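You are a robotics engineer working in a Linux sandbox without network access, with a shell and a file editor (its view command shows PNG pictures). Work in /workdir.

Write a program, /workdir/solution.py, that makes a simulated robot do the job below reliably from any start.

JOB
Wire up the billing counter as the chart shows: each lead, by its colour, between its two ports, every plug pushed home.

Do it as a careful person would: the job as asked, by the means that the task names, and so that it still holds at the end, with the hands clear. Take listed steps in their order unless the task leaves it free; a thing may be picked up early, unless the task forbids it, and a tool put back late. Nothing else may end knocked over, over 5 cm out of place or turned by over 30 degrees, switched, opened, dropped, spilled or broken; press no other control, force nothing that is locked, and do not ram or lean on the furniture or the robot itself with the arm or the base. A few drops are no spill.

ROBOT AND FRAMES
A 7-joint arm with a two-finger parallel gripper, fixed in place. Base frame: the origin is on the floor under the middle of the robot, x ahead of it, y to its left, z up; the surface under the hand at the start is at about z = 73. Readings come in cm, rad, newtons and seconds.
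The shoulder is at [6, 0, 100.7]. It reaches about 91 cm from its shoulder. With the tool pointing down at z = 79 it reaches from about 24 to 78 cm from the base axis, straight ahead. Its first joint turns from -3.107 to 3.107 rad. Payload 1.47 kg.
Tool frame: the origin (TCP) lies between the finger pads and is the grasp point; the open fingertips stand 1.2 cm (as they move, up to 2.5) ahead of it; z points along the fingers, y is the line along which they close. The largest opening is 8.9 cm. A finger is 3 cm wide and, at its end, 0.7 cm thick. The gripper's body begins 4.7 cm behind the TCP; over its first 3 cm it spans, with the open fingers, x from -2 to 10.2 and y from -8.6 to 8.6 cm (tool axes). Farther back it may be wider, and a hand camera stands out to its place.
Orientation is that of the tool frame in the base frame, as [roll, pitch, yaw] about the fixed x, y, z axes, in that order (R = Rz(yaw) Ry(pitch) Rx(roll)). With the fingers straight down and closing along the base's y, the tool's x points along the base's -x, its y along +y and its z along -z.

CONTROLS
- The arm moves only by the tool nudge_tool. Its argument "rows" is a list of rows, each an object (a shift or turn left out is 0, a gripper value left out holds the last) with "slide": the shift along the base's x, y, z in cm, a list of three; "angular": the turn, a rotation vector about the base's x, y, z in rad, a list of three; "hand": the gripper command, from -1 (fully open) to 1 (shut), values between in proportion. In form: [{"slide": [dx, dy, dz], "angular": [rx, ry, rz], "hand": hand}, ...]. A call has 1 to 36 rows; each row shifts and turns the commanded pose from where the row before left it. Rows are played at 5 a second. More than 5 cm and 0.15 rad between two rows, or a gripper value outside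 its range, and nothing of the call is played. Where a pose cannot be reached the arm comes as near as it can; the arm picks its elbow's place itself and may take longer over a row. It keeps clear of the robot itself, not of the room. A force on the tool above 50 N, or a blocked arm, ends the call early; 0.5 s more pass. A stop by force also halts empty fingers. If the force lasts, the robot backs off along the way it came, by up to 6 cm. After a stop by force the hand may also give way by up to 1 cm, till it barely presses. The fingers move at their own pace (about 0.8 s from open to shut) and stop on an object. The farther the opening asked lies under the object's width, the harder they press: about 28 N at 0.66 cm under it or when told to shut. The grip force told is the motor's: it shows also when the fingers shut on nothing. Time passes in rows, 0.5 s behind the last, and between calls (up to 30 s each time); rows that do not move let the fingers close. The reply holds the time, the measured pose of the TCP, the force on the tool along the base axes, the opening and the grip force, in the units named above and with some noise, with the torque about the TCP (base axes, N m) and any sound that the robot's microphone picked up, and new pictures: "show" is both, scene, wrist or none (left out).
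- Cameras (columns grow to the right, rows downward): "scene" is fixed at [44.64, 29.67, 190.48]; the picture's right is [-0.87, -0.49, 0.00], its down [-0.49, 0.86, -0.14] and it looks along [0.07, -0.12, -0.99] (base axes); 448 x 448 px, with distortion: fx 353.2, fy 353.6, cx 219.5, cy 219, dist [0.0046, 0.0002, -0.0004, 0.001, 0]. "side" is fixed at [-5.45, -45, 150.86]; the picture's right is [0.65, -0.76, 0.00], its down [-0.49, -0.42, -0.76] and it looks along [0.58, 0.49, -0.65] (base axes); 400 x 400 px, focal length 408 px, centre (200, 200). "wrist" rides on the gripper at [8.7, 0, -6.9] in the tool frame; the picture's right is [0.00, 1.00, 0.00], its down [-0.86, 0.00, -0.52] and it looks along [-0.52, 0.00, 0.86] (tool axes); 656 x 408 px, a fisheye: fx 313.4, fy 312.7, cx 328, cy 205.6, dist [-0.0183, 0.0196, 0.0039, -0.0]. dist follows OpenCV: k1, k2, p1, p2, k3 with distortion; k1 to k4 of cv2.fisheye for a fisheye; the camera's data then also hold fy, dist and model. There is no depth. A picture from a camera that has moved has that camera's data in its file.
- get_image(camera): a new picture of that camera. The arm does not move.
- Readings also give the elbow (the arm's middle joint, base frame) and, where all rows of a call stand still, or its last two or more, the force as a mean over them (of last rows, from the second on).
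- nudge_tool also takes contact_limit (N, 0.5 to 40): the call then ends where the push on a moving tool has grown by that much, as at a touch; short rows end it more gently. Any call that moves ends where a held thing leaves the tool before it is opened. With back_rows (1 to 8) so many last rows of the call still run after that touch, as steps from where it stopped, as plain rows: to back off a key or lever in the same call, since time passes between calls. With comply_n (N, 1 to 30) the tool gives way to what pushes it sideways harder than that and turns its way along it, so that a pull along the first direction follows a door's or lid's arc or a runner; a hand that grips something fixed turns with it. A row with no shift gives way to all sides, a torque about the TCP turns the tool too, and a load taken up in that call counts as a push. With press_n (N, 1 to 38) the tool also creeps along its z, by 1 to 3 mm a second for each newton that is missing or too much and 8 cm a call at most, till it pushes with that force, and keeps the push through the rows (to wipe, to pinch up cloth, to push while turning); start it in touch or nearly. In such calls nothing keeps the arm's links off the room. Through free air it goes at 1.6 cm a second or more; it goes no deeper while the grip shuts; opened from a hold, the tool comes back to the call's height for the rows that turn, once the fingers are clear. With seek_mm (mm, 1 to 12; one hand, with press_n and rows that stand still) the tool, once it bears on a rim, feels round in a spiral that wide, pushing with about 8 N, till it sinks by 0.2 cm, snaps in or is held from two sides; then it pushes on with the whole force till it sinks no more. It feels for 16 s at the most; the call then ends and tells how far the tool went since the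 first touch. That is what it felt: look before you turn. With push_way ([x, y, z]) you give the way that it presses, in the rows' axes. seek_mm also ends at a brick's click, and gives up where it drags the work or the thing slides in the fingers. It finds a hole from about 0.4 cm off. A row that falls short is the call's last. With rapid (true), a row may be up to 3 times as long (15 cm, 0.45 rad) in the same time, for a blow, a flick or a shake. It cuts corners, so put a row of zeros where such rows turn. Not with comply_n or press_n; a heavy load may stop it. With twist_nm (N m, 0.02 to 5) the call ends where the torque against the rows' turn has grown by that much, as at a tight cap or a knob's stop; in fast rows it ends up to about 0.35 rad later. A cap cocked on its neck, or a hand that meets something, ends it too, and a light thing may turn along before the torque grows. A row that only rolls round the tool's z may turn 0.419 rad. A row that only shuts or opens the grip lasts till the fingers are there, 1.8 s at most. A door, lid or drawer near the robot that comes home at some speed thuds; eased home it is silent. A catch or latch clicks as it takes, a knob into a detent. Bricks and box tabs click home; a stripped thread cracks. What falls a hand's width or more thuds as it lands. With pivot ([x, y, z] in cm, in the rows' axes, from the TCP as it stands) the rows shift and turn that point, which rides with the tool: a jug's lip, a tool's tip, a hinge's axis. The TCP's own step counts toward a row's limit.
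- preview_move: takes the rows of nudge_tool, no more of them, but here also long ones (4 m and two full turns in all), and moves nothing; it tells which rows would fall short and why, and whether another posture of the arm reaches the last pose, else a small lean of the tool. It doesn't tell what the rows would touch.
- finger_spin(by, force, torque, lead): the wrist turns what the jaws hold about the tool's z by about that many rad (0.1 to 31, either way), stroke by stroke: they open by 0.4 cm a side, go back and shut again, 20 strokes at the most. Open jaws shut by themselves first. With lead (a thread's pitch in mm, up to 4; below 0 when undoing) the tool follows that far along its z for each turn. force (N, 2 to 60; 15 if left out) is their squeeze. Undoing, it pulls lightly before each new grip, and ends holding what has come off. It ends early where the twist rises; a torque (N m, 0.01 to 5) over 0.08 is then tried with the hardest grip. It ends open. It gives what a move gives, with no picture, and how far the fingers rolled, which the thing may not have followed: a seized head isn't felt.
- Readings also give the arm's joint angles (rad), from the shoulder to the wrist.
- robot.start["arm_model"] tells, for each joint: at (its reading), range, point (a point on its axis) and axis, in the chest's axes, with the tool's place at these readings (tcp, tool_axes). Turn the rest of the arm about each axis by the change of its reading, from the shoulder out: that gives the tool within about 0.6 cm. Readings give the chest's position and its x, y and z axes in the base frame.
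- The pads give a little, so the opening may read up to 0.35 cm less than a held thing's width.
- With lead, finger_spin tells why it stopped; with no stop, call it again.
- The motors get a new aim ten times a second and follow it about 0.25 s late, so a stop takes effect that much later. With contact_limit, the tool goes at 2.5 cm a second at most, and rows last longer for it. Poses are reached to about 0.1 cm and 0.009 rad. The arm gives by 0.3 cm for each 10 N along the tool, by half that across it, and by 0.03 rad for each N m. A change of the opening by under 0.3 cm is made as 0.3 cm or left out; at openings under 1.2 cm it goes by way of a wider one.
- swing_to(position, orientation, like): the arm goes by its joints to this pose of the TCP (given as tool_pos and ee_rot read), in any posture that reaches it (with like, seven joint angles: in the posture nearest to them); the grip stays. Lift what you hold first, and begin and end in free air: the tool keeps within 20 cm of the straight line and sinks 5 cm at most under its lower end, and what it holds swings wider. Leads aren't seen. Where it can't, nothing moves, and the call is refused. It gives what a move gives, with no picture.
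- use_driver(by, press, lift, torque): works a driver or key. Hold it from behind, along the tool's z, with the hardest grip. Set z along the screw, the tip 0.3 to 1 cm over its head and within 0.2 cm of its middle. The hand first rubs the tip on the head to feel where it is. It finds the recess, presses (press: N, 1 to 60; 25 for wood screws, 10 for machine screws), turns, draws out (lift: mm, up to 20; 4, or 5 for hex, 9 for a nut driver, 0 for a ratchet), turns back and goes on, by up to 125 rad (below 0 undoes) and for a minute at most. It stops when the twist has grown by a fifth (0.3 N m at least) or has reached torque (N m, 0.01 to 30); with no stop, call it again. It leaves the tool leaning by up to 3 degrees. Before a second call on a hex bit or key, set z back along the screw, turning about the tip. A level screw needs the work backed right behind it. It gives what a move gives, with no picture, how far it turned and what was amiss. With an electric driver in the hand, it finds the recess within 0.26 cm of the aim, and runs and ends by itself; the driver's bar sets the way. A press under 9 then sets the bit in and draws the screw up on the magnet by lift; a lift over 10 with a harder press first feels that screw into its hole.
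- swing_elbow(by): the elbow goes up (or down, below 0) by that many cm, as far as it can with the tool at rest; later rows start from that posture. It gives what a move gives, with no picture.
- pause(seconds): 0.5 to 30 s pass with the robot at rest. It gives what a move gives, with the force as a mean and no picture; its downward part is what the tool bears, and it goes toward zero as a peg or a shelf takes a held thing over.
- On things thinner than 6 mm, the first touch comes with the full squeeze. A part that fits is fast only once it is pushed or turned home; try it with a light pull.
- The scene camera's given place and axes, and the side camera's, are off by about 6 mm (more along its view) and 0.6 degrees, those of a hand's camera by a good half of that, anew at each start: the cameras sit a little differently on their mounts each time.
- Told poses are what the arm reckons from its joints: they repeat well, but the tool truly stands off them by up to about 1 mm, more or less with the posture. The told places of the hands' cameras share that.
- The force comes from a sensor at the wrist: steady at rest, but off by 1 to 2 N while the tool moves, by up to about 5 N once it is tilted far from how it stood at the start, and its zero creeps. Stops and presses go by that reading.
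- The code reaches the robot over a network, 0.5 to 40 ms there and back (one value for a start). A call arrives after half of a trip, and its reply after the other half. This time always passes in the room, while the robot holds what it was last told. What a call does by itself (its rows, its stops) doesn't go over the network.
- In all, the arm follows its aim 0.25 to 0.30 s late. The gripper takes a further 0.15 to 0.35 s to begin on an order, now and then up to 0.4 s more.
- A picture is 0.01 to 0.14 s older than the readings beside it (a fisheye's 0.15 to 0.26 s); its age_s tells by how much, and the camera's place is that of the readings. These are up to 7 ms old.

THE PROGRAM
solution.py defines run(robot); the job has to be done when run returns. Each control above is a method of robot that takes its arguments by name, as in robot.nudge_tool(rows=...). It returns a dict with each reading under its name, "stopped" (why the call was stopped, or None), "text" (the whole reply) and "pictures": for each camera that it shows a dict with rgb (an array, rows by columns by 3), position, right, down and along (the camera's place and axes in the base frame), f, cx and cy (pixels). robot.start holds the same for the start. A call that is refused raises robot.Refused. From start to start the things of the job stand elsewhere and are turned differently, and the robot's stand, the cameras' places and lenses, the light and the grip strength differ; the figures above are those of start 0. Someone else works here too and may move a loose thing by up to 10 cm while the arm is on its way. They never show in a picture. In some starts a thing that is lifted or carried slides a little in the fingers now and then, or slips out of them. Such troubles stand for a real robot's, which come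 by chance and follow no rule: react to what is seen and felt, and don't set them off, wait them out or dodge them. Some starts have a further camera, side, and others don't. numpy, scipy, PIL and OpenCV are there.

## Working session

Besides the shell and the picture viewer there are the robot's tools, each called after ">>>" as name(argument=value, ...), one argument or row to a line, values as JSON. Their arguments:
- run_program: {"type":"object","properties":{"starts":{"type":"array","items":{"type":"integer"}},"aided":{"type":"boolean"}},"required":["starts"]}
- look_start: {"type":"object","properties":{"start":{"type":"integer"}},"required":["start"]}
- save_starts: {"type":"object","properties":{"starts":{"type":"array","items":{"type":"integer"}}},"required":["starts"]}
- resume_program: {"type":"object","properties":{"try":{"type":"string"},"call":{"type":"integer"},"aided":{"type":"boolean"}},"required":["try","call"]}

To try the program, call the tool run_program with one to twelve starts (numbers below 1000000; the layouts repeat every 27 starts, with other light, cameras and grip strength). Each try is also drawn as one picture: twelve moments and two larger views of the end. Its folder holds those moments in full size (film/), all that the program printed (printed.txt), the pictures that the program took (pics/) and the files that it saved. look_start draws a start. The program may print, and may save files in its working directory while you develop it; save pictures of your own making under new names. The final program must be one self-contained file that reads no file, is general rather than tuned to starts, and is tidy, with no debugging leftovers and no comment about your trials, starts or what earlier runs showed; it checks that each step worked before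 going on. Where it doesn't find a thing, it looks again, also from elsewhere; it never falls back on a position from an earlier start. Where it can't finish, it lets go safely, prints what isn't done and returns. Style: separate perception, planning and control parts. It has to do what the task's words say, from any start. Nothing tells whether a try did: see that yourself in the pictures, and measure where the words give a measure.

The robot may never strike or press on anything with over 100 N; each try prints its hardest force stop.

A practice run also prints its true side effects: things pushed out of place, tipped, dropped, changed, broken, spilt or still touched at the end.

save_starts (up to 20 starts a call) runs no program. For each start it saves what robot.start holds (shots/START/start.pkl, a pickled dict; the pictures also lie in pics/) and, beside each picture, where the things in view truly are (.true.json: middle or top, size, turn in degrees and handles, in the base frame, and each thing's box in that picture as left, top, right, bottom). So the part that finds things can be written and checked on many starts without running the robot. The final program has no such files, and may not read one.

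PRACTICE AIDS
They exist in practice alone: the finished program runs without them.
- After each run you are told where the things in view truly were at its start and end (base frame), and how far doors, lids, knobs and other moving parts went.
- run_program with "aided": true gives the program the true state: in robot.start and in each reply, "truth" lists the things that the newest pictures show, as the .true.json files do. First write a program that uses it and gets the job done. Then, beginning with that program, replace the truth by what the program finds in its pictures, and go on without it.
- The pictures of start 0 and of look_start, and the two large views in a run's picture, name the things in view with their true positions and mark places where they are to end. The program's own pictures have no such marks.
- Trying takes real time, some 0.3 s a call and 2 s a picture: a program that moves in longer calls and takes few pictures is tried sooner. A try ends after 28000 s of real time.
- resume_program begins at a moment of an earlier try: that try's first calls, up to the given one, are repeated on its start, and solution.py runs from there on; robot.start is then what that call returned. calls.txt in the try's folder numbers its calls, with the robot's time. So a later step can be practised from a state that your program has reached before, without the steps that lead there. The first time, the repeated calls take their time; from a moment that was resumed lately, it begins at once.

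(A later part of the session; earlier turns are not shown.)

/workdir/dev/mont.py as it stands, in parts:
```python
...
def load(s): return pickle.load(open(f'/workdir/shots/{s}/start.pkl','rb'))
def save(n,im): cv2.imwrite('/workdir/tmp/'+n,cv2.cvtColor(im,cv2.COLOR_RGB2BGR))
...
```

View /workdir/tmp/side_big.png

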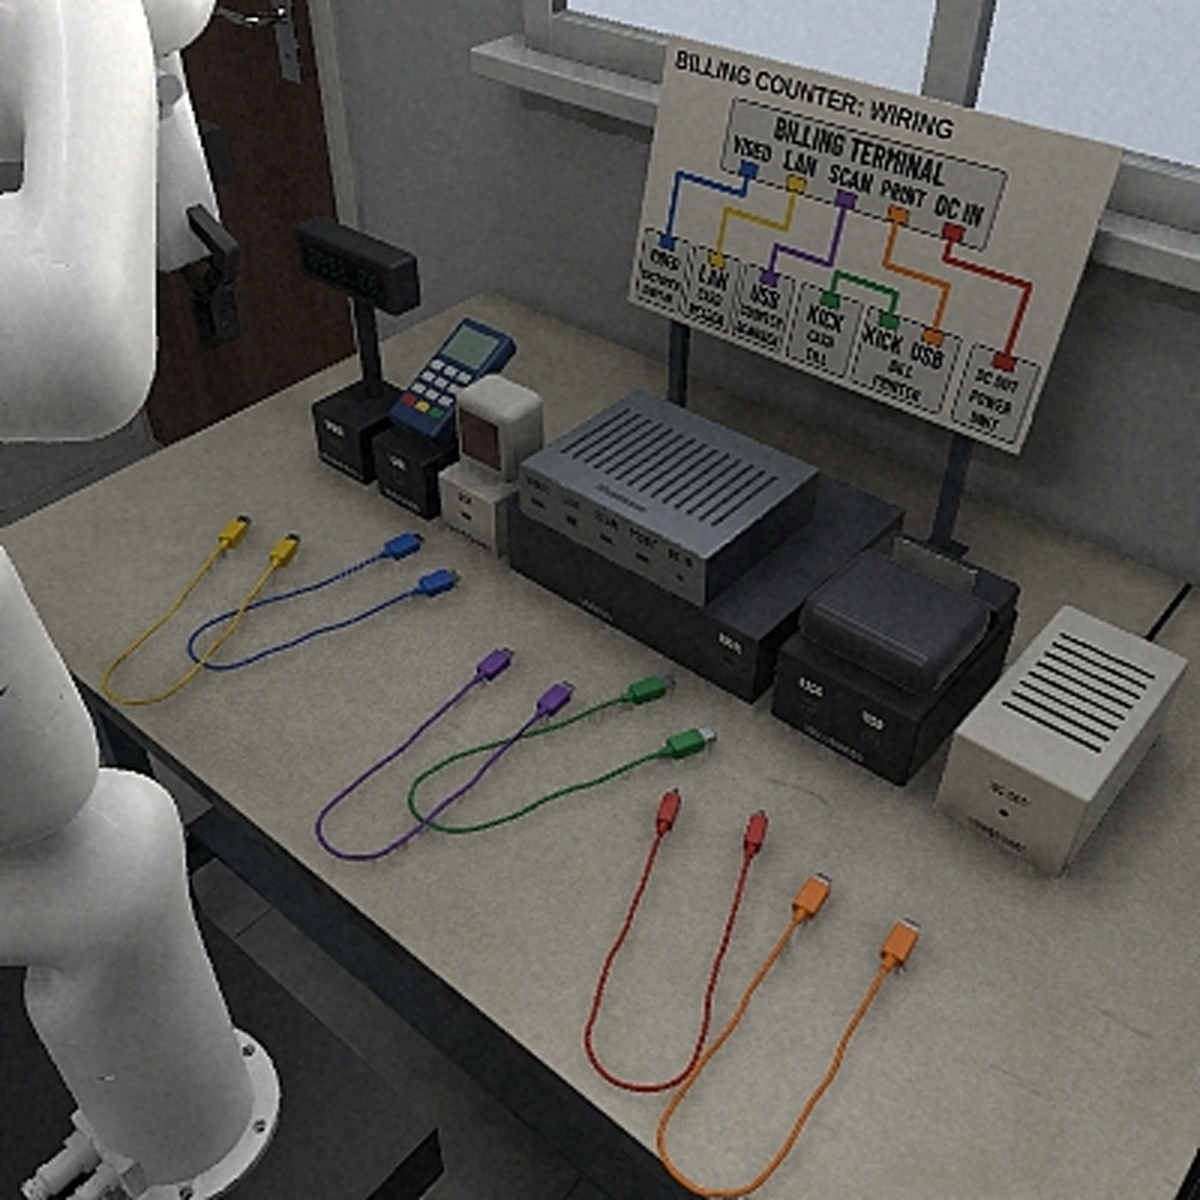

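View /workdir/tmp/wrist_big.png

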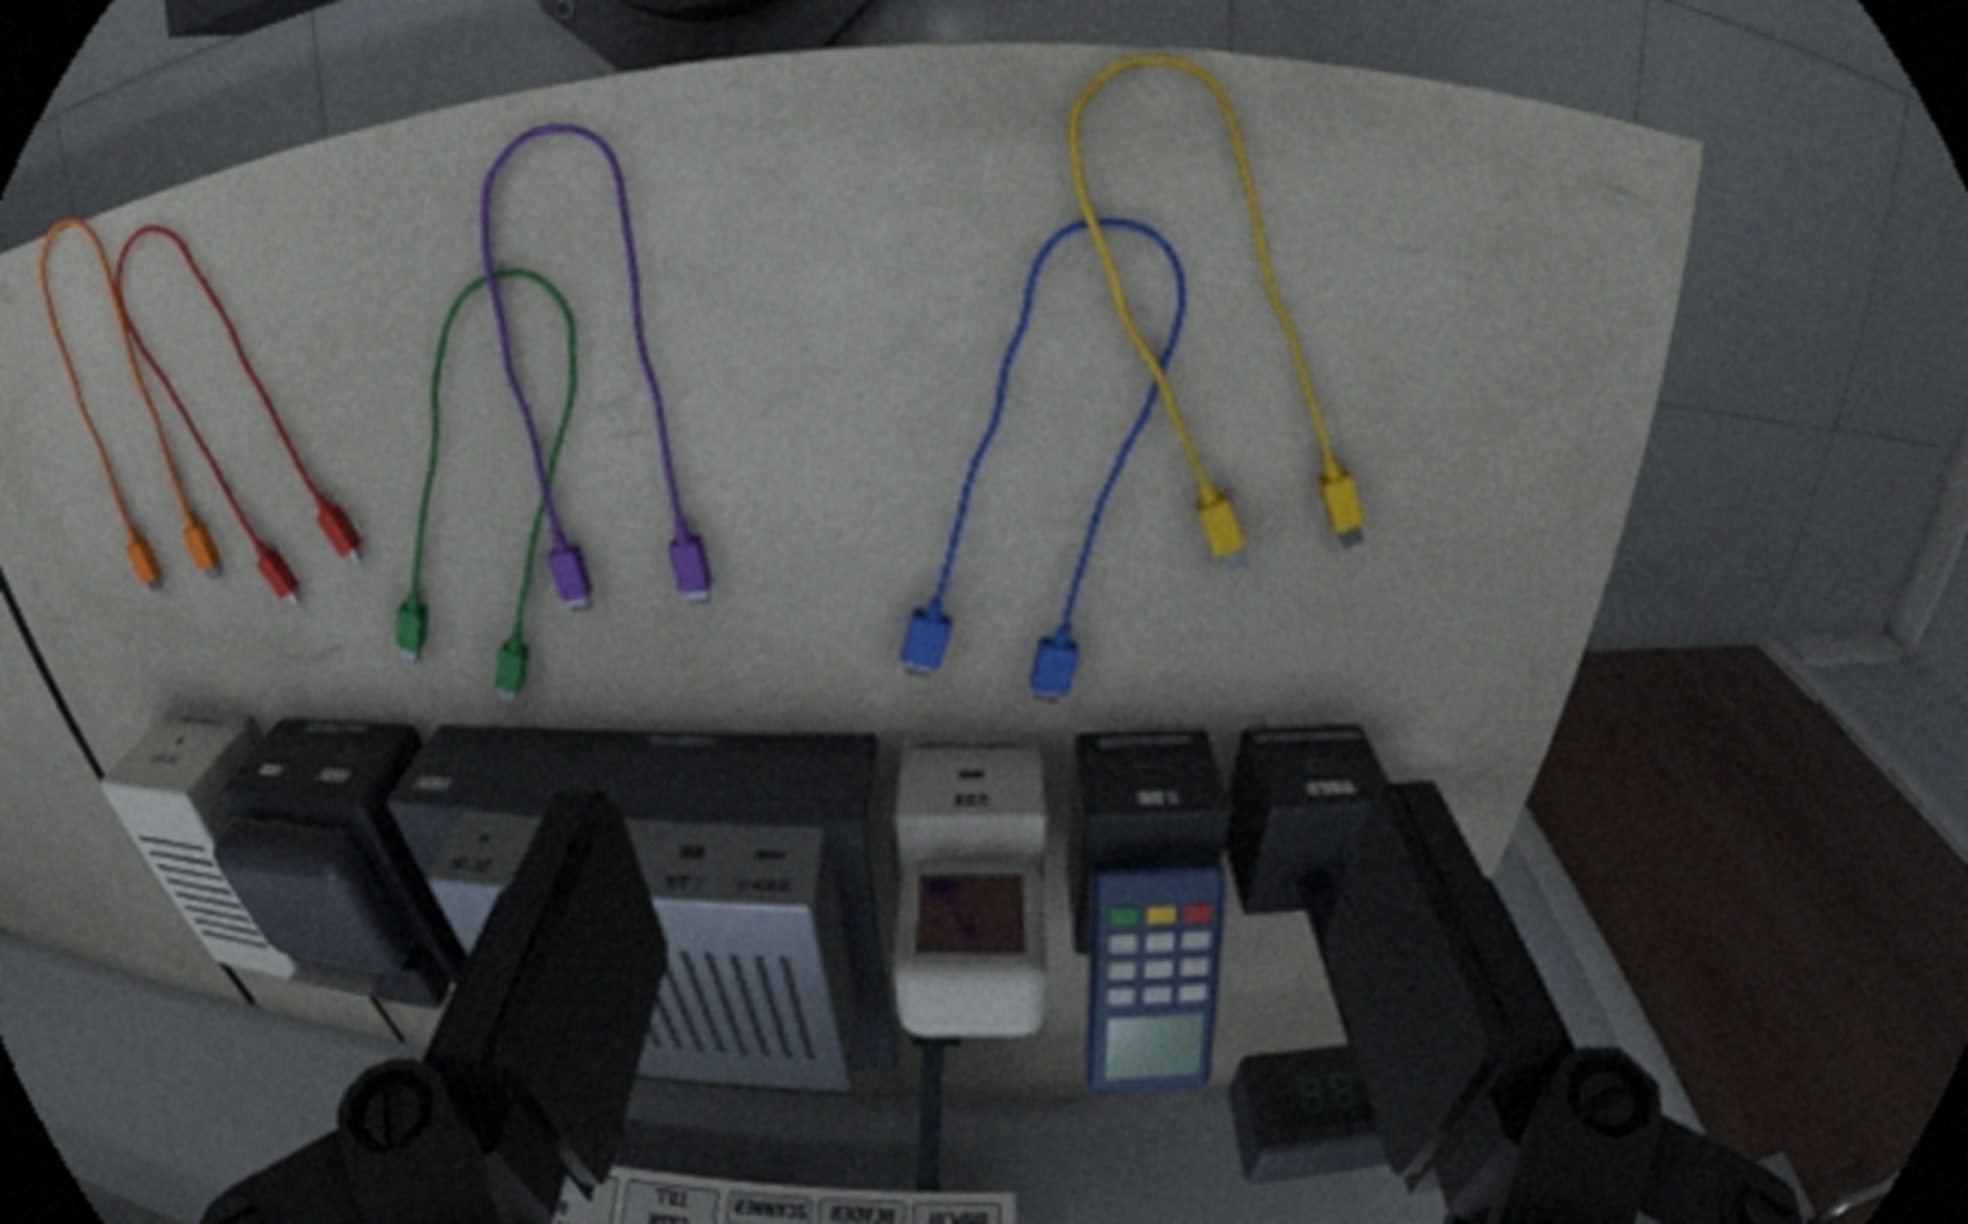

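View /workdir/tmp/scene0.png

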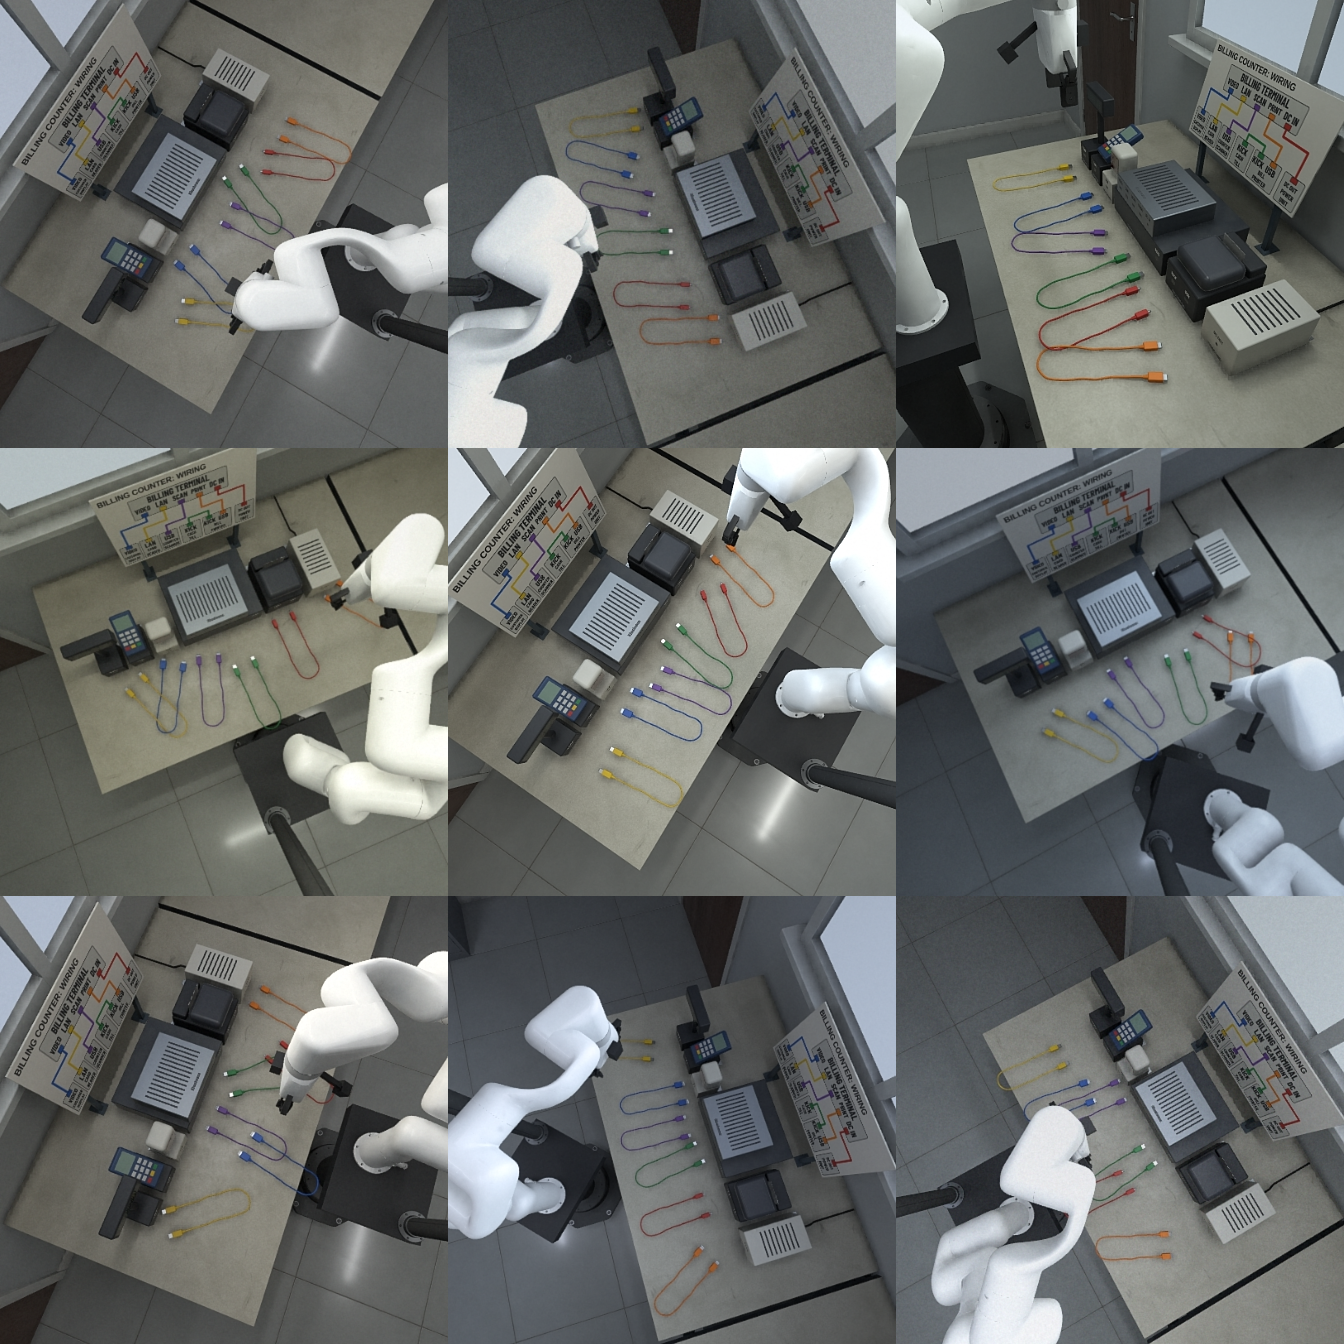

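View /workdir/tmp/side1.png

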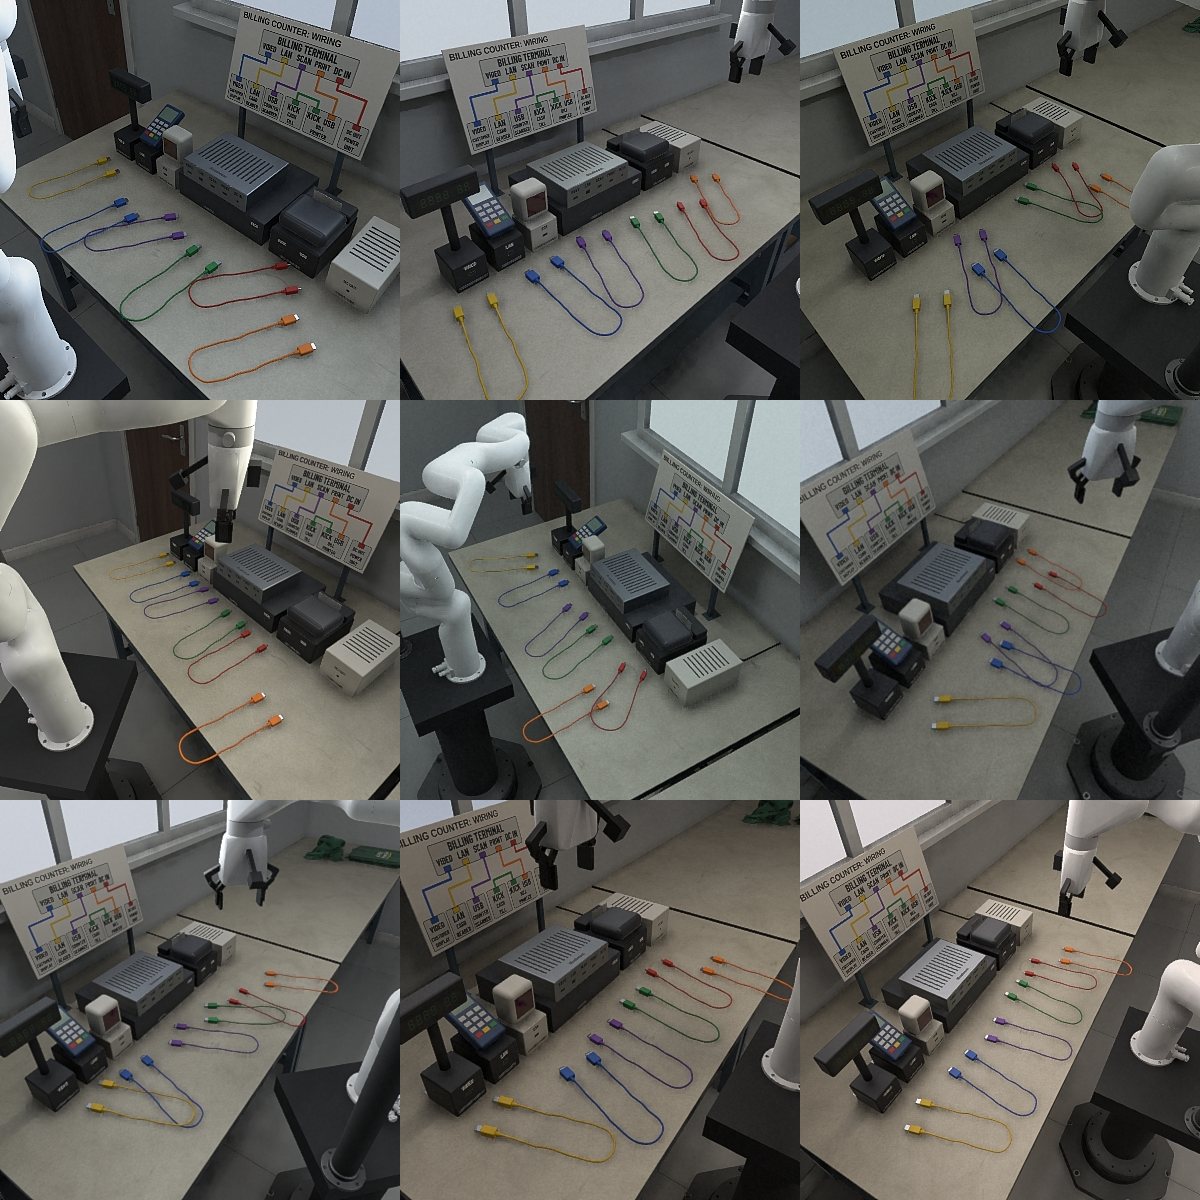

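View /workdir/tmp/side2.png

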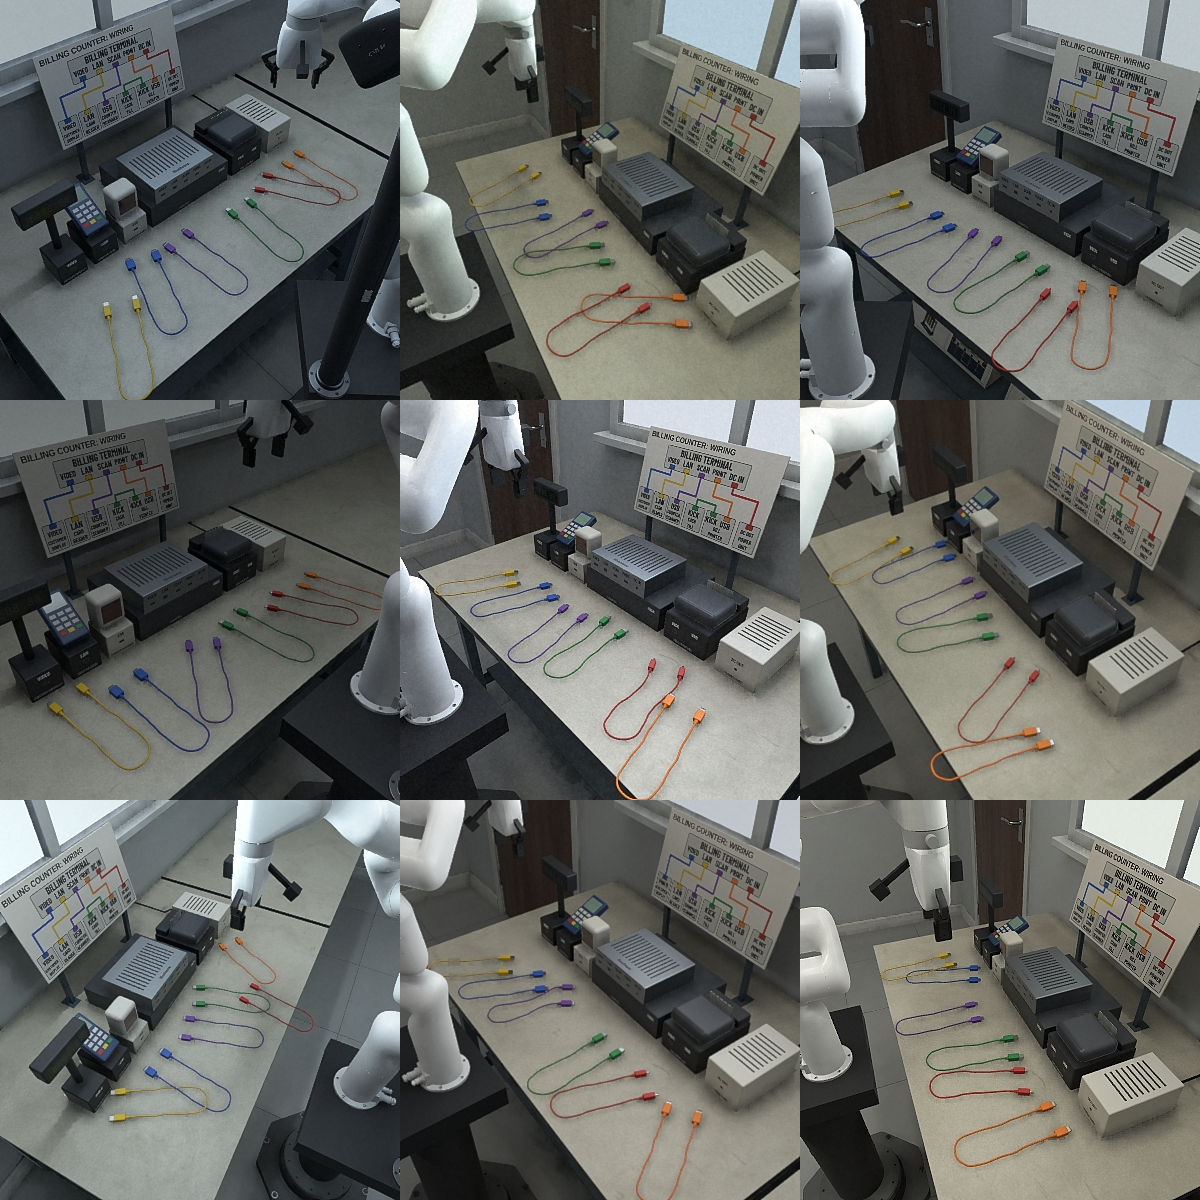

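```bash
cd /workdir; cat > dev/truth.py <<'E'
import json,glob
for s in range(40):
    seen={}
    for f in glob.glob(f'shots/{s}/pics/*.true.json'):
        for t in json.load(open(f))['things']:
            seen[(t['name'],tuple(t['centre']))]=t
    names=set(k[0] for k in seen)
    print(s,' '.join(f"{t['name'][:1]}({t['centre'][0]:.0f},{t['centre'][1]:.0f},{t['yaw']+90:.0f})" for k,t in sorted(seen.items(),key=lambda kv:-kv[0][1][1]) if 'plug' in k[0]), [n for n in names if 'plug' not in n and 'lead' not in n], set(t['foot_top_z'][0] for t in seen.values() if 'plug' in t['name']))
E
python3 dev/truth.py
```

```text
0 y(46,49,24) y(48,42,26) b(56,34,-10) b(55,27,-16) p(50,15,4) p(50,8,5) g(57,2,-24) g(54,-5,-24) r(47,-8,22) r(50,-15,22) [] {73.0}
1 y(58,58,-13) y(56,51,-12) b(52,42,-37) b(47,37,-37) p(52,27,-33) p(48,21,-33) g(53,13,-20) g(50,6,-20) r(52,-6,-23) r(50,-12,-23) [] {73.0}
2 y(54,45,-6) y(53,38,-6) b(55,27,4) b(56,20,4) p(53,10,-23) p(50,3,-23) g(55,-2,3) g(55,-9,3) r(53,-13,-1) r(52,-20,3) [] {73.0}
3 y(48,48,24) y(51,42,23) b(53,34,-25) b(50,27,-31) p(50,21,-17) p(48,14,-17) g(41,10,3) g(41,3,3) r(52,-10,2) r(52,-17,2) [] {73.0}
4 y(43,51,6) y(44,44,6) b(48,33,8) b(49,26,8) p(45,21,11) p(45,14,12) g(49,7,-9) g(48,0,-15) r(48,-14,-38) r(44,-19,-38) [] {73.0}
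5 y(12,61,81) y(19,60,81) b(22,49,71) p(37,47,54) b(27,45,63) p(43,43,48) g(47,30,34) g(51,24,34) r(60,23,75) r(66,21,75) [] {73.0}
6 y(54,43,38) y(58,38,38) b(43,15,-13) p(55,10,-5) b(41,8,-14) p(54,3,-5) g(52,-4,35) g(56,-9,35) r(46,-18,-24) r(43,-25,-24) [] {73.0}
7 y(9,69,24) y(12,63,24) b(27,59,41) b(32,54,41) p(34,48,44) p(39,43,44) g(42,41,53) g(48,36,53) r(54,26,48) r(59,21,48) [] {73.0}
8 y(45,46,-4) y(45,39,-4) b(48,29,-12) p(58,24,-6) b(47,22,-7) p(57,17,-6) g(54,-1,-2) r(43,-5,-8) g(54,-8,6) r(44,-12,-2) [] {73.0}
9 y(55,47,-16) y(53,40,-16) b(47,28,-14) b(45,21,-14) p(52,13,-36) p(49,7,-33) g(48,0,-4) g(48,-7,-5) r(60,-19,-36) r(55,-24,-36) [] {73.0}
10 y(56,61,-13) y(54,54,-13) b(54,44,0) b(54,36,0) p(56,27,-20) p(54,21,-20) g(52,11,-24) g(50,5,-24) r(49,-4,-31) r(45,-10,-36) [] {73.0}
11 y(43,44,-37) y(39,39,-37) b(40,27,-6) p(51,25,-31) b(39,20,-6) p(47,19,-31) g(49,1,21) g(51,-6,16) r(52,-19,-22) r(47,-24,-33) [] {73.0}
12 y(10,78,36) y(15,72,36) b(22,66,37) b(26,61,37) p(31,58,33) p(35,52,33) g(40,46,49) g(45,41,49) r(47,38,44) r(52,32,44) [] {73.0}
13 y(47,41,-24) y(44,34,-24) b(50,28,4) b(50,20,4) p(46,9,25) p(49,2,25) g(48,-4,17) g(50,-11,17) r(48,-23,35) r(52,-29,35) [] {73.0}
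14 y(7,68,75) y(14,66,75) p(30,50,26) b(20,50,43) b(25,45,45) p(32,43,32) g(43,42,35) g(47,36,35) r(46,27,32) r(50,19,35) [] {73.0}
15 y(15,68,64) y(22,65,67) b(24,60,39) b(28,55,34) p(34,46,70) p(40,43,70) g(41,33,72) g(48,32,77) r(49,24,53) r(54,19,43) [] {73.0}
16 y(49,48,18) y(51,41,18) b(46,28,-17) b(43,21,-17) p(46,15,-7) p(46,8,-7) g(47,0,-5) g(46,-7,-5) r(49,-16,-12) r(48,-23,-12) [] {73.0}
17 y(52,53,15) y(54,46,15) b(52,35,-7) b(51,27,-7) p(49,19,9) p(50,12,9) g(52,1,-4) g(51,-6,-4) r(51,-12,8) r(52,-19,8) [] {73.0}
18 y(5,68,18) b(20,65,26) y(8,62,18) b(23,58,26) p(26,55,49) p(31,50,49) g(39,38,40) g(44,32,40) r(50,30,77) r(56,27,74) [] {73.0}
19 y(40,47,20) y(43,40,20) b(39,25,-14) b(37,18,-14) p(49,13,11) p(51,6,2) g(45,-0,-23) g(44,-7,-22) r(44,-17,5) r(45,-24,4) [] {73.0}
20 y(4,68,30) y(8,62,31) b(18,57,35) b(22,51,35) p(28,49,63) p(35,45,63) g(41,39,43) g(46,34,43) r(47,25,56) r(53,21,56) [] {73.0}
21 y(51,56,8) y(52,48,8) b(46,43,4) b(47,36,4) p(46,21,-35) p(42,15,-35) g(46,8,9) g(47,1,9) r(42,-7,28) r(46,-13,28) [] {73.0}
22 y(47,36,-26) y(44,30,-26) b(51,22,-17) b(49,16,-17) p(48,9,15) p(50,2,12) g(54,-3,13) g(53,-10,0) r(51,-24,27) r(54,-30,28) [] {73.0}
23 y(47,52,10) y(48,45,10) b(59,43,-9) b(58,36,-9) p(57,24,-1) p(57,16,-1) g(53,8,-20) g(51,2,-20) r(50,-9,22) r(53,-15,23) [] {73.0}
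24 y(60,37,33) y(64,30,33) b(59,22,-7) b(59,14,-6) p(56,6,18) p(58,-0,18) g(58,-7,26) g(61,-14,26) r(46,-15,-8) r(45,-22,-8) [] {73.0}
25 y(41,33,-33) y(37,27,-33) b(45,21,-25) b(42,14,-25) p(49,10,-35) p(45,5,-35) g(44,-12,2) g(44,-19,2) r(46,-28,-21) r(43,-35,-22) [] {73.0}
26 y(48,40,1) y(49,33,2) b(56,28,-19) b(54,21,-19) p(49,9,-4) p(48,2,-4) g(54,-9,-10) g(53,-16,-14) r(52,-21,-21) r(50,-27,-26) [] {73.0}
27 y(46,49,24) y(48,42,26) b(56,34,-11) b(55,27,-16) p(50,15,4) p(50,8,5) g(57,2,-24) g(54,-5,-24) r(47,-8,22) r(50,-15,22) [] {73.0}
28 y(58,58,-13) y(56,51,-12) b(52,42,-37) b(47,37,-37) p(52,27,-33) p(48,21,-33) g(53,13,-20) g(50,6,-20) r(52,-6,-23) r(50,-12,-23) [] {73.0}
29 y(54,45,-6) y(53,38,-6) b(55,27,4) b(56,20,4) p(53,10,-23) p(50,3,-23) g(55,-2,3) g(55,-9,3) r(53,-13,-1) r(52,-20,3) [] {73.0}
30 y(48,48,24) y(51,42,23) b(53,34,-25) b(50,27,-31) p(50,21,-17) p(48,14,-17) g(41,10,3) g(41,3,3) r(52,-10,2) r(52,-17,2) [] {73.0}
31 y(43,51,6) y(44,44,6) b(48,33,8) b(49,26,8) p(45,21,11) p(45,14,12) g(49,7,-9) g(48,0,-15) r(48,-14,-38) r(44,-19,-38) [] {73.0}
32 y(12,61,81) y(19,60,81) b(22,49,71) p(37,47,54) b(27,45,63) p(43,43,48) g(47,30,34) g(51,24,34) r(60,23,75) r(66,21,75) [] {73.0}
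33 y(54,43,38) y(58,38,38) b(43,15,-13) p(55,10,-5) b(41,8,-14) p(54,3,-5) g(52,-4,35) g(56,-9,35) r(46,-18,-24) r(43,-25,-24) [] {73.0}
34 y(9,69,24) y(12,63,24) b(27,59,41) b(32,54,41) p(34,48,44) p(39,43,44) g(42,41,53) g(48,36,53) r(54,26,48) r(59,21,48) [] {73.0}
35 y(45,46,-4) y(45,39,-4) b(48,29,-12) p(58,24,-6) b(47,22,-8) p(57,17,-6) g(54,-1,-2) r(43,-5,-8) g(54,-8,6) r(44,-12,-2) [] {73.0}
36 y(55,47,-16) y(53,40,-16) b(47,28,-14) b(45,21,-14) p(52,13,-36) p(49,7,-33) g(48,0,-4) g(48,-7,-5) r(60,-19,-36) r(55,-24,-36) [] {73.0}
37 y(56,61,-13) y(54,54,-13) b(54,44,0) b(54,36,0) p(56,27,-20) p(54,21,-20) g(52,11,-24) g(50,5,-24) r(49,-4,-31) r(45,-10,-36) [] {73.0}
38 y(43,44,-37) y(39,39,-37) b(40,27,-6) p(51,25,-31) b(39,20,-6) p(47,19,-31) g(49,1,21) g(51,-6,16) r(52,-19,-22) r(47,-24,-33) [] {73.0}
39 y(10,78,36) y(15,72,36) b(22,66,37) b(26,61,37) p(31,58,33) p(35,52,33) g(40,46,49) g(45,41,49) r(47,38,44) r(52,32,44) [] {73.0}
```

```bash
cd /workdir; cat > dev/base.py <<'E'
import numpy as np, cv2, math
from scipy.spatial.transform import Rotation as Rot
def unit(v):
    v=np.asarray(v,float); return v/np.linalg.norm(v)
def rpy(r): return Rot.from_euler('xyz',r).as_matrix()
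def to_rpy(R): return Rot.from_matrix(R).as_euler('xyz')
def tool_R(heading,tilt=0.0):
    """fingers down, leaning forward by tilt; camera behind"""
    f=np.array([math.cos(heading),math.sin(heading),0]); up=np.array([0,0,1.]); l=np.cross(up,f)
    z=f*math.sin(tilt)-up*math.cos(tilt); return np.column_stack([np.cross(l,z),l,z])
class Arm:
    def __init__(s,start):
        m=start['arm_model']; s.at=np.array(m['at']); s.rng=np.array(m['range'])
        C=np.array(start['chest axes']).T; c=np.array(start['chest position'])
        s.pt=np.array(m['point'])@C.T+c; s.ax=np.array([unit(a) for a in m['axis']])@C.T
        s.tcp=C@np.array(m['tcp'])+c; s.R=Rot.from_matrix(C@np.array(m['tool_axes']).T).as_matrix()
    def fk(s,q):
        R=np.eye(3); t=np.zeros(3); P=[];A=[]
        for i in range(7):
            P.append(R@s.pt[i]+t); A.append(R@s.ax[i])
            Ri=cv2.Rodrigues(s.ax[i]*(q[i]-s.at[i]))[0]
            t=R@(s.pt[i]-Ri@s.pt[i])+t; R=R@Ri
        return R@s.tcp+t,R@s.R,np.array(P),np.array(A)
    def ik(s,p,R,q0,w=None,it=60):
        q=np.array(q0,float)
        for k in range(it):
            t,Rt,P,A=s.fk(q)
            e=np.r_[(p-t)/30,cv2.Rodrigues(R@Rt.T)[0].ravel()]
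            if np.linalg.norm(e)<1e-4: return q
            J=np.vstack([np.cross(A,t-P).T/30,A.T])
            d=J.T@np.linalg.solve(J@J.T+1e-4*np.eye(6),e)
            q=q+d*min(1,0.4/np.abs(d).max())
        return None
class Cam:
    def __init__(s,pic):
        s.rgb=pic.get('rgb'); s.p=np.array(pic['position'],float)
        s.R=Rot.from_matrix(np.column_stack([pic['right'],pic['down'],pic['along']])).as_matrix()
        s.f=np.array([pic['f'],pic.get('fy',pic['f'])]); s.c=np.array([pic['cx'],pic['cy']])
        s.model=pic.get('model'); s.k=np.array(pic.get('dist',[0]*5),float)
    def project(s,P):
        P=np.asarray(P,float); X=(P-s.p)@s.R
        if s.model=='fisheye':
            r=np.hypot(X[...,0],X[...,1])+1e-12; t=np.arctan2(r,X[...,2]); t2=t*t; k=s.k
            d=t*(1+t2*(k[0]+t2*(k[1]+t2*(k[2]+t2*k[3]))))
            return X[...,:2]*(d/r)[...,None]*s.f+s.c
        x=X[...,:2]/X[...,2:]; r2=(x**2).sum(-1,keepdims=True)
        return x*(1+s.k[0]*r2+s.k[1]*r2*r2)*s.f+s.c
    def ray(s,uv):
        x=(np.asarray(uv,float)-s.c)/s.f
        if s.model=='fisheye':
            d=np.linalg.norm(x,axis=-1)+1e-12; t=d.copy(); k=s.k
            for _ in range(8):
                t2=t*t; t=d/(1+t2*(k[0]+t2*(k[1]+t2*(k[2]+t2*k[3]))))
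            v=np.concatenate([x*(np.sin(t)/d)[...,None],np.cos(t)[...,None]],-1)
        else:
            v=np.concatenate([x,np.ones_like(x[...,:1])],-1); v/=np.linalg.norm(v,axis=-1,keepdims=True)
        return v@s.R.T
    def on_z(s,uv,z):
        r=s.ray(uv); return s.p+r*((z-s.p[2])/r[...,2])[...,None]
    def warp(s,o,u,v,nu,nv):
        I,J=np.meshgrid(np.arange(nu),np.arange(nv))
        uv=s.project(np.array(o)+I[...,None]*np.array(u)+J[...,None]*np.array(v)).astype(np.float32)
        return cv2.remap(s.rgb,uv[...,0],uv[...,1],cv2.INTER_CUBIC)
class Mover:
    def __init__(s,robot):
        s.r=robot; s.last=robot.start; s.arm=Arm(robot.start)
    @property
    def p(s): return np.array(s.last['tool_pos'])
    @property
    def R(s): return rpy(s.last['ee_rot'])
    @property
    def q(s): return np.array(s.last['joint angles'])
    def rows(s,p,R,step=4.0,turn=0.13):
        d=np.array(p)-s.p; w=Rot.from_matrix(R@s.R.T).as_rotvec()
        n=max(1,math.ceil(np.linalg.norm(d)/step),math.ceil(np.linalg.norm(w)/turn))
        return [dict(slide=(d/n).tolist(),angular=(w/n).tolist()) for _ in range(n)]
    def go(s,p,R=None,hand=None,step=4.0,**kw):
        rows=s.rows(p,s.R if R is None else R,step)
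        if hand is not None: rows[0]['hand']=hand
        for i in range(0,len(rows),36):
            s.last=s.r.nudge_tool(rows=rows[i:i+36],**kw)
        s.log('go',p); return s.last
    def nudge(s,rows,**kw):
        s.last=s.r.nudge_tool(rows=rows,**kw); s.log('nudge'); return s.last
    def swing(s,p,R,like=None):
        kw={} if like is None else dict(like=[float(x) for x in like])
        s.last=s.r.swing_to(position=[float(x) for x in p],orientation=to_rpy(R).tolist(),**kw); s.log('swing',p)
    def log(s,what,p=None):
        l=s.last; print(what,None if p is None else np.round(p,2),'t',l['time_s'],'pos',l['tool_pos'],'rot',l['ee_rot'],'F',l['force'],'gap',l['finger_gap'],l['grasp_force'],'q',l['joint angles'],l['stopped'])
    def snap(s,cam='wrist'):
        r=s.r.get_image(camera=cam); return r['pictures'][cam]
E
cat > dev/top.py <<'E'
import sys; sys.path.insert(0,'/workdir/dev')
from base import *; from mont import load,save
d=load(0)
ims=[Cam(d['pictures'][c]).warp([95,65,73],[0,-.125,0],[-.125,0,0],900,620) for c in ['wrist','side']]
save('top.png',np.vstack(ims))
a=Arm(d)
np.set_printoptions(precision=3,suppress=True)
print(a.fk(np.zeros(7)))
for s in [1,6,21]:
    e=load(s); print(a.fk(e['joint angles'])[0],e['tool_pos'])
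E
python3 dev/top.py
```

```text
(array([ -4.138,  -0.016, 188.913]), array([[-1.,  0.,  0.],
       [-0., -1.,  0.],
       [ 0.,  0.,  1.]]), array([[  5.98 ,  -0.018, 100.69 ],
       [  5.98 ,  -0.018, 100.69 ],
       [  5.981,  -0.023, 129.991],
       [ 11.229,  -0.012, 129.986],
       [  3.474,  -0.019, 164.233],
       [  3.474,  -0.019, 164.233],
       [ -4.136,  -0.022, 173.933]]), array([[ 0.,  0.,  1.],
       [-0.,  1.,  0.],
       [ 0., -0.,  1.],
       [-0.,  1.,  0.],
       [ 0., -0.,  1.],
       [-0.,  1.,  0.],
       [ 0.,  0.,  1.]]))
[ 34.962  10.717 117.852] [34.99, 10.8, 117.93]
[ 39.087   1.39  109.822] [39.11, 1.4, 109.82]
[ 46.244  -1.606 116.998] [46.26, -1.55, 116.97]
```

View /workdir/tmp/top.png

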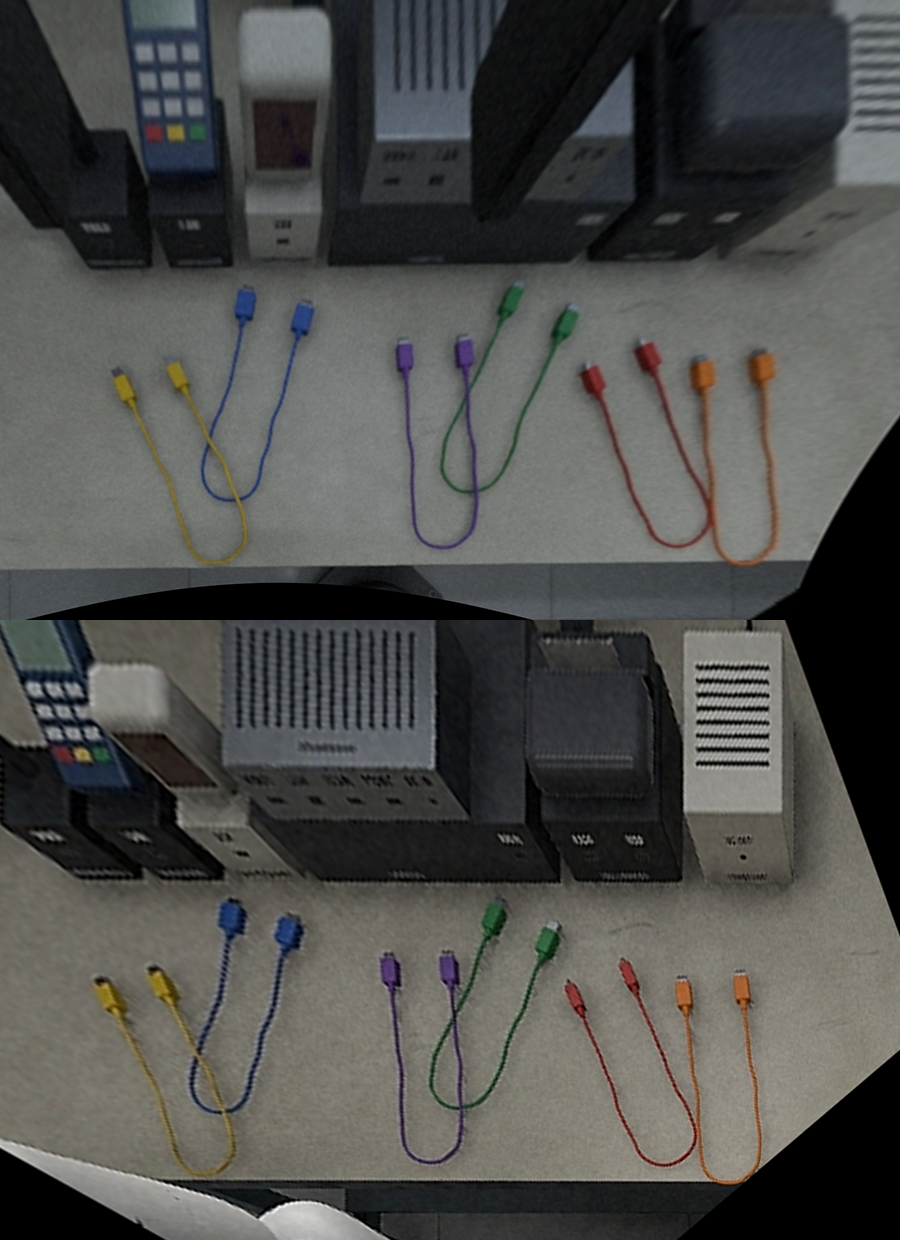

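```bash
cd /workdir; cat > solution.py <<'E'
import sys; sys.path.insert(0,'/workdir/dev')
from base import *
import os,time
def run(robot):
    print(os.getcwd(), [a for a in dir(robot) if not a.startswith('_')])
    m=Mover(robot)
    R=tool_R(0,math.radians(40))
    m.go([54,50,95],R)
    for y in [50,41,30,20,10,0,-10,-19,-28]:
        t=time.time()
        r=m.go([57,y,84.5],R,show='wrist')
        print(time.time()-t)
    print(r['text'])
    m.go([50,-28,90],tool_R(0,0))
    for y in [-20,-10,0,10,20,30]:
        m.go([50,y,80],tool_R(0,0),show='wrist')
E
```

```text
(no output)
```

>>> run_program(
  starts=[0],
)

```text
start 0: the program ran to its end; ended at 26 s after 17 calls; force stops 0; side effects: none; picture: runs/003_start0/film.png
truly, at the start (base frame, cm): yellow lead middle [34.6, 40.2, 73.4]; yellow plug middle [46.5, 48.9, 73.7], turned -66.0 degrees; yellow plug middle [48.0, 42.4, 73.8], turned -64.0 degrees; blue lead middle [42.4, 34.3, 73.3]; blue plug middle [56.4, 34.1, 73.6], turned -100.0 degrees; blue plug middle [54.6, 27.2, 73.6], turned -106.0 degrees; purple lead middle [36.5, 10.2, 73.4]; purple plug middle [49.9, 14.8, 73.6], turned -86.0 degrees; purple plug middle [50.2, 7.5, 73.6], turned -85.0 degrees; green lead middle [42.5, 4.1, 73.3]; green plug middle [56.6, 1.9, 73.7], turned -114.0 degrees; green plug middle [53.7, -4.7, 73.7], turned -114.0 degrees; red lead middle [35.6, -16.5, 73.3]; red plug middle [46.8, -8.0, 73.7], turned -68.0 degrees; red plug middle [49.6, -14.7, 73.7], turned -68.0 degrees; orange lead middle [34.1, -26.5, 73.3]
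truly, at the end (base frame, cm): yellow lead middle [34.6, 40.2, 73.4]; yellow plug middle [46.5, 48.9, 73.7], turned -66.0 degrees; yellow plug middle [48.0, 42.4, 73.8], turned -64.0 degrees; blue lead middle [42.4, 34.3, 73.3]; blue plug middle [56.4, 34.1, 73.6], turned -100.0 degrees; blue plug middle [54.6, 27.2, 73.6], turned -106.0 degrees; purple lead middle [36.5, 10.2, 73.4]; purple plug middle [49.9, 14.8, 73.6], turned -86.0 degrees; purple plug middle [50.2, 7.5, 73.6], turned -85.0 degrees; green lead middle [42.5, 4.1, 73.3]; green plug middle [56.6, 1.9, 73.7], turned -114.0 degrees; green plug middle [53.7, -4.7, 73.7], turned -114.0 degrees; red lead middle [35.6, -16.5, 73.3]; red plug middle [46.8, -8.0, 73.7], turned -68.0 degrees; red plug middle [49.6, -14.7, 73.7], turned -68.0 degrees; orange lead middle [34.1, -26.5, 73.3]
 [3.14, 0.7, 3.136] F [-1.0, 1.0, -0.7] gap 8.88 0.1 q [0.501, 0.239, -0.408, 2.224, -2.217, -0.005, -0.78] None
1.2542297840118408
go [57.   0.  84.5] t 11.6 pos [56.99, 0.04, 84.4] rot [3.138, 0.7, 3.142] F [-0.7, 1.0, -0.6] gap 8.88 0.1 q [-0.206, 0.236, 0.154, 2.169, -2.869, -0.042, -0.337] None
1.2827599048614502
go [ 57.  -10.   84.5] t 12.9 pos [56.92, -10.07, 84.57] rot [-3.14, 0.698, -3.14] F [-0.7, 1.4, -0.4] gap 8.88 0.1 q [-0.941, 0.356, 0.675, 2.101, -2.978, -0.096, -0.532] None
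1.283327579498291
go [ 57.  -19.   84.5] t 14.3 pos [57.08, -18.94, 84.45] rot [-3.14, 0.698, -3.14] F [-1.0, 1.2, -0.7] gap 8.88 0.0 q [-1.175, 0.52, 0.744, 1.944, -2.976, -0.199, -0.763] None
1.2584619522094727
go [ 57.  -28.   84.5] t 15.4 pos [57.0, -28.01, 84.48] rot [-3.14, 0.698, -3.14] F [-1.4, 1.2, -0.4] gap 8.88 0.0 q [-1.201, 0.663, 0.597, 1.709, -2.782, -0.365, -1.11] None
1.155409336090088
time_s: 15.4
tool_pos: [57.0, -28.01, 84.48]
ee_rot: [-3.14, 0.698, -3.14]
force: [-1.4, 1.2, -0.4]
wrist_torque: [-0.13, -0.19, -0.1]
finger_gap: 8.88
grasp_force: 0.0
joint angles: [-1.201, 0.663, 0.597, 1.709, -2.782, -0.365, -1.11]
elbow: [16.5, -18.98, 121.1]
joints allow a turn about the tool's z of: [4.887, -2.094]
chest position: [-0.03, -0.02, 100.69]
chest axes: [[1.0, -0.0001, 0.0], [0.0001, 1.0, 0.0], [0.0, 0.0, 1.0]]
go [ 50 -28  90] t 18.0 pos [49.92, -28.13, 89.97] rot [-3.14, -0.002, 3.138] F [-0.1, -0.1, 0.0] gap 8.88 0.2 q [-0.379, 0.829, -0.41, 1.075, -2.833, -1.293, -0.749] None
go [ 50 -20  80] t 19.4 pos [50.04, -19.94, 80.07] rot [-3.14, 0.0, 3.138] F [-0.2, -0.2, 0.2] gap 8.88 0.1 q [-0.122, 0.796, -0.51, 1.478, -2.712, -0.981, -0.742] None
go [ 50 -10  80] t 20.6 pos [50.01, -10.1, 80.01] rot [-3.138, 0.0, -3.136] F [-0.1, -0.2, 0.3] gap 8.88 0.0 q [0.124, 0.693, -0.529, 1.66, -2.723, -0.902, -0.572] None
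go [50  0 80] t 21.7 pos [49.96, 0.06, 80.02] rot [3.142, 0.0, 3.138] F [-0.2, 0.0, 0.2] gap 8.88 0.0 q [0.37, 0.66, -0.546, 1.721, -2.717, -0.881, -0.354] None
go [50 10 80] t 22.9 pos [50.02, 9.96, 79.93] rot [3.142, 0.0, -3.14] F [-0.1, -0.1, 0.1] gap 8.88 0.1 q [0.559, 0.693, -0.513, 1.658, -2.731, -0.901, -0.117] None
go [50 20 80] t 24.1 pos [50.02, 19.97, 80.02] rot [3.142, 0.0, -3.14] F [-0.2, 0.1, 0.0] gap 8.88 0.0 q [0.735, 0.799, -0.522, 1.478, -2.698, -0.983, 0.094] None
go [50 30 80] t 26.0 pos [50.11, 30.01, 80.02] rot [3.14, -0.002, -3.14] F [-0.4, -0.1, 0.3] gap 8.88 0.0 q [0.84, 1.002, -0.536, 1.117, -2.646, -1.143, 0.307] None
```

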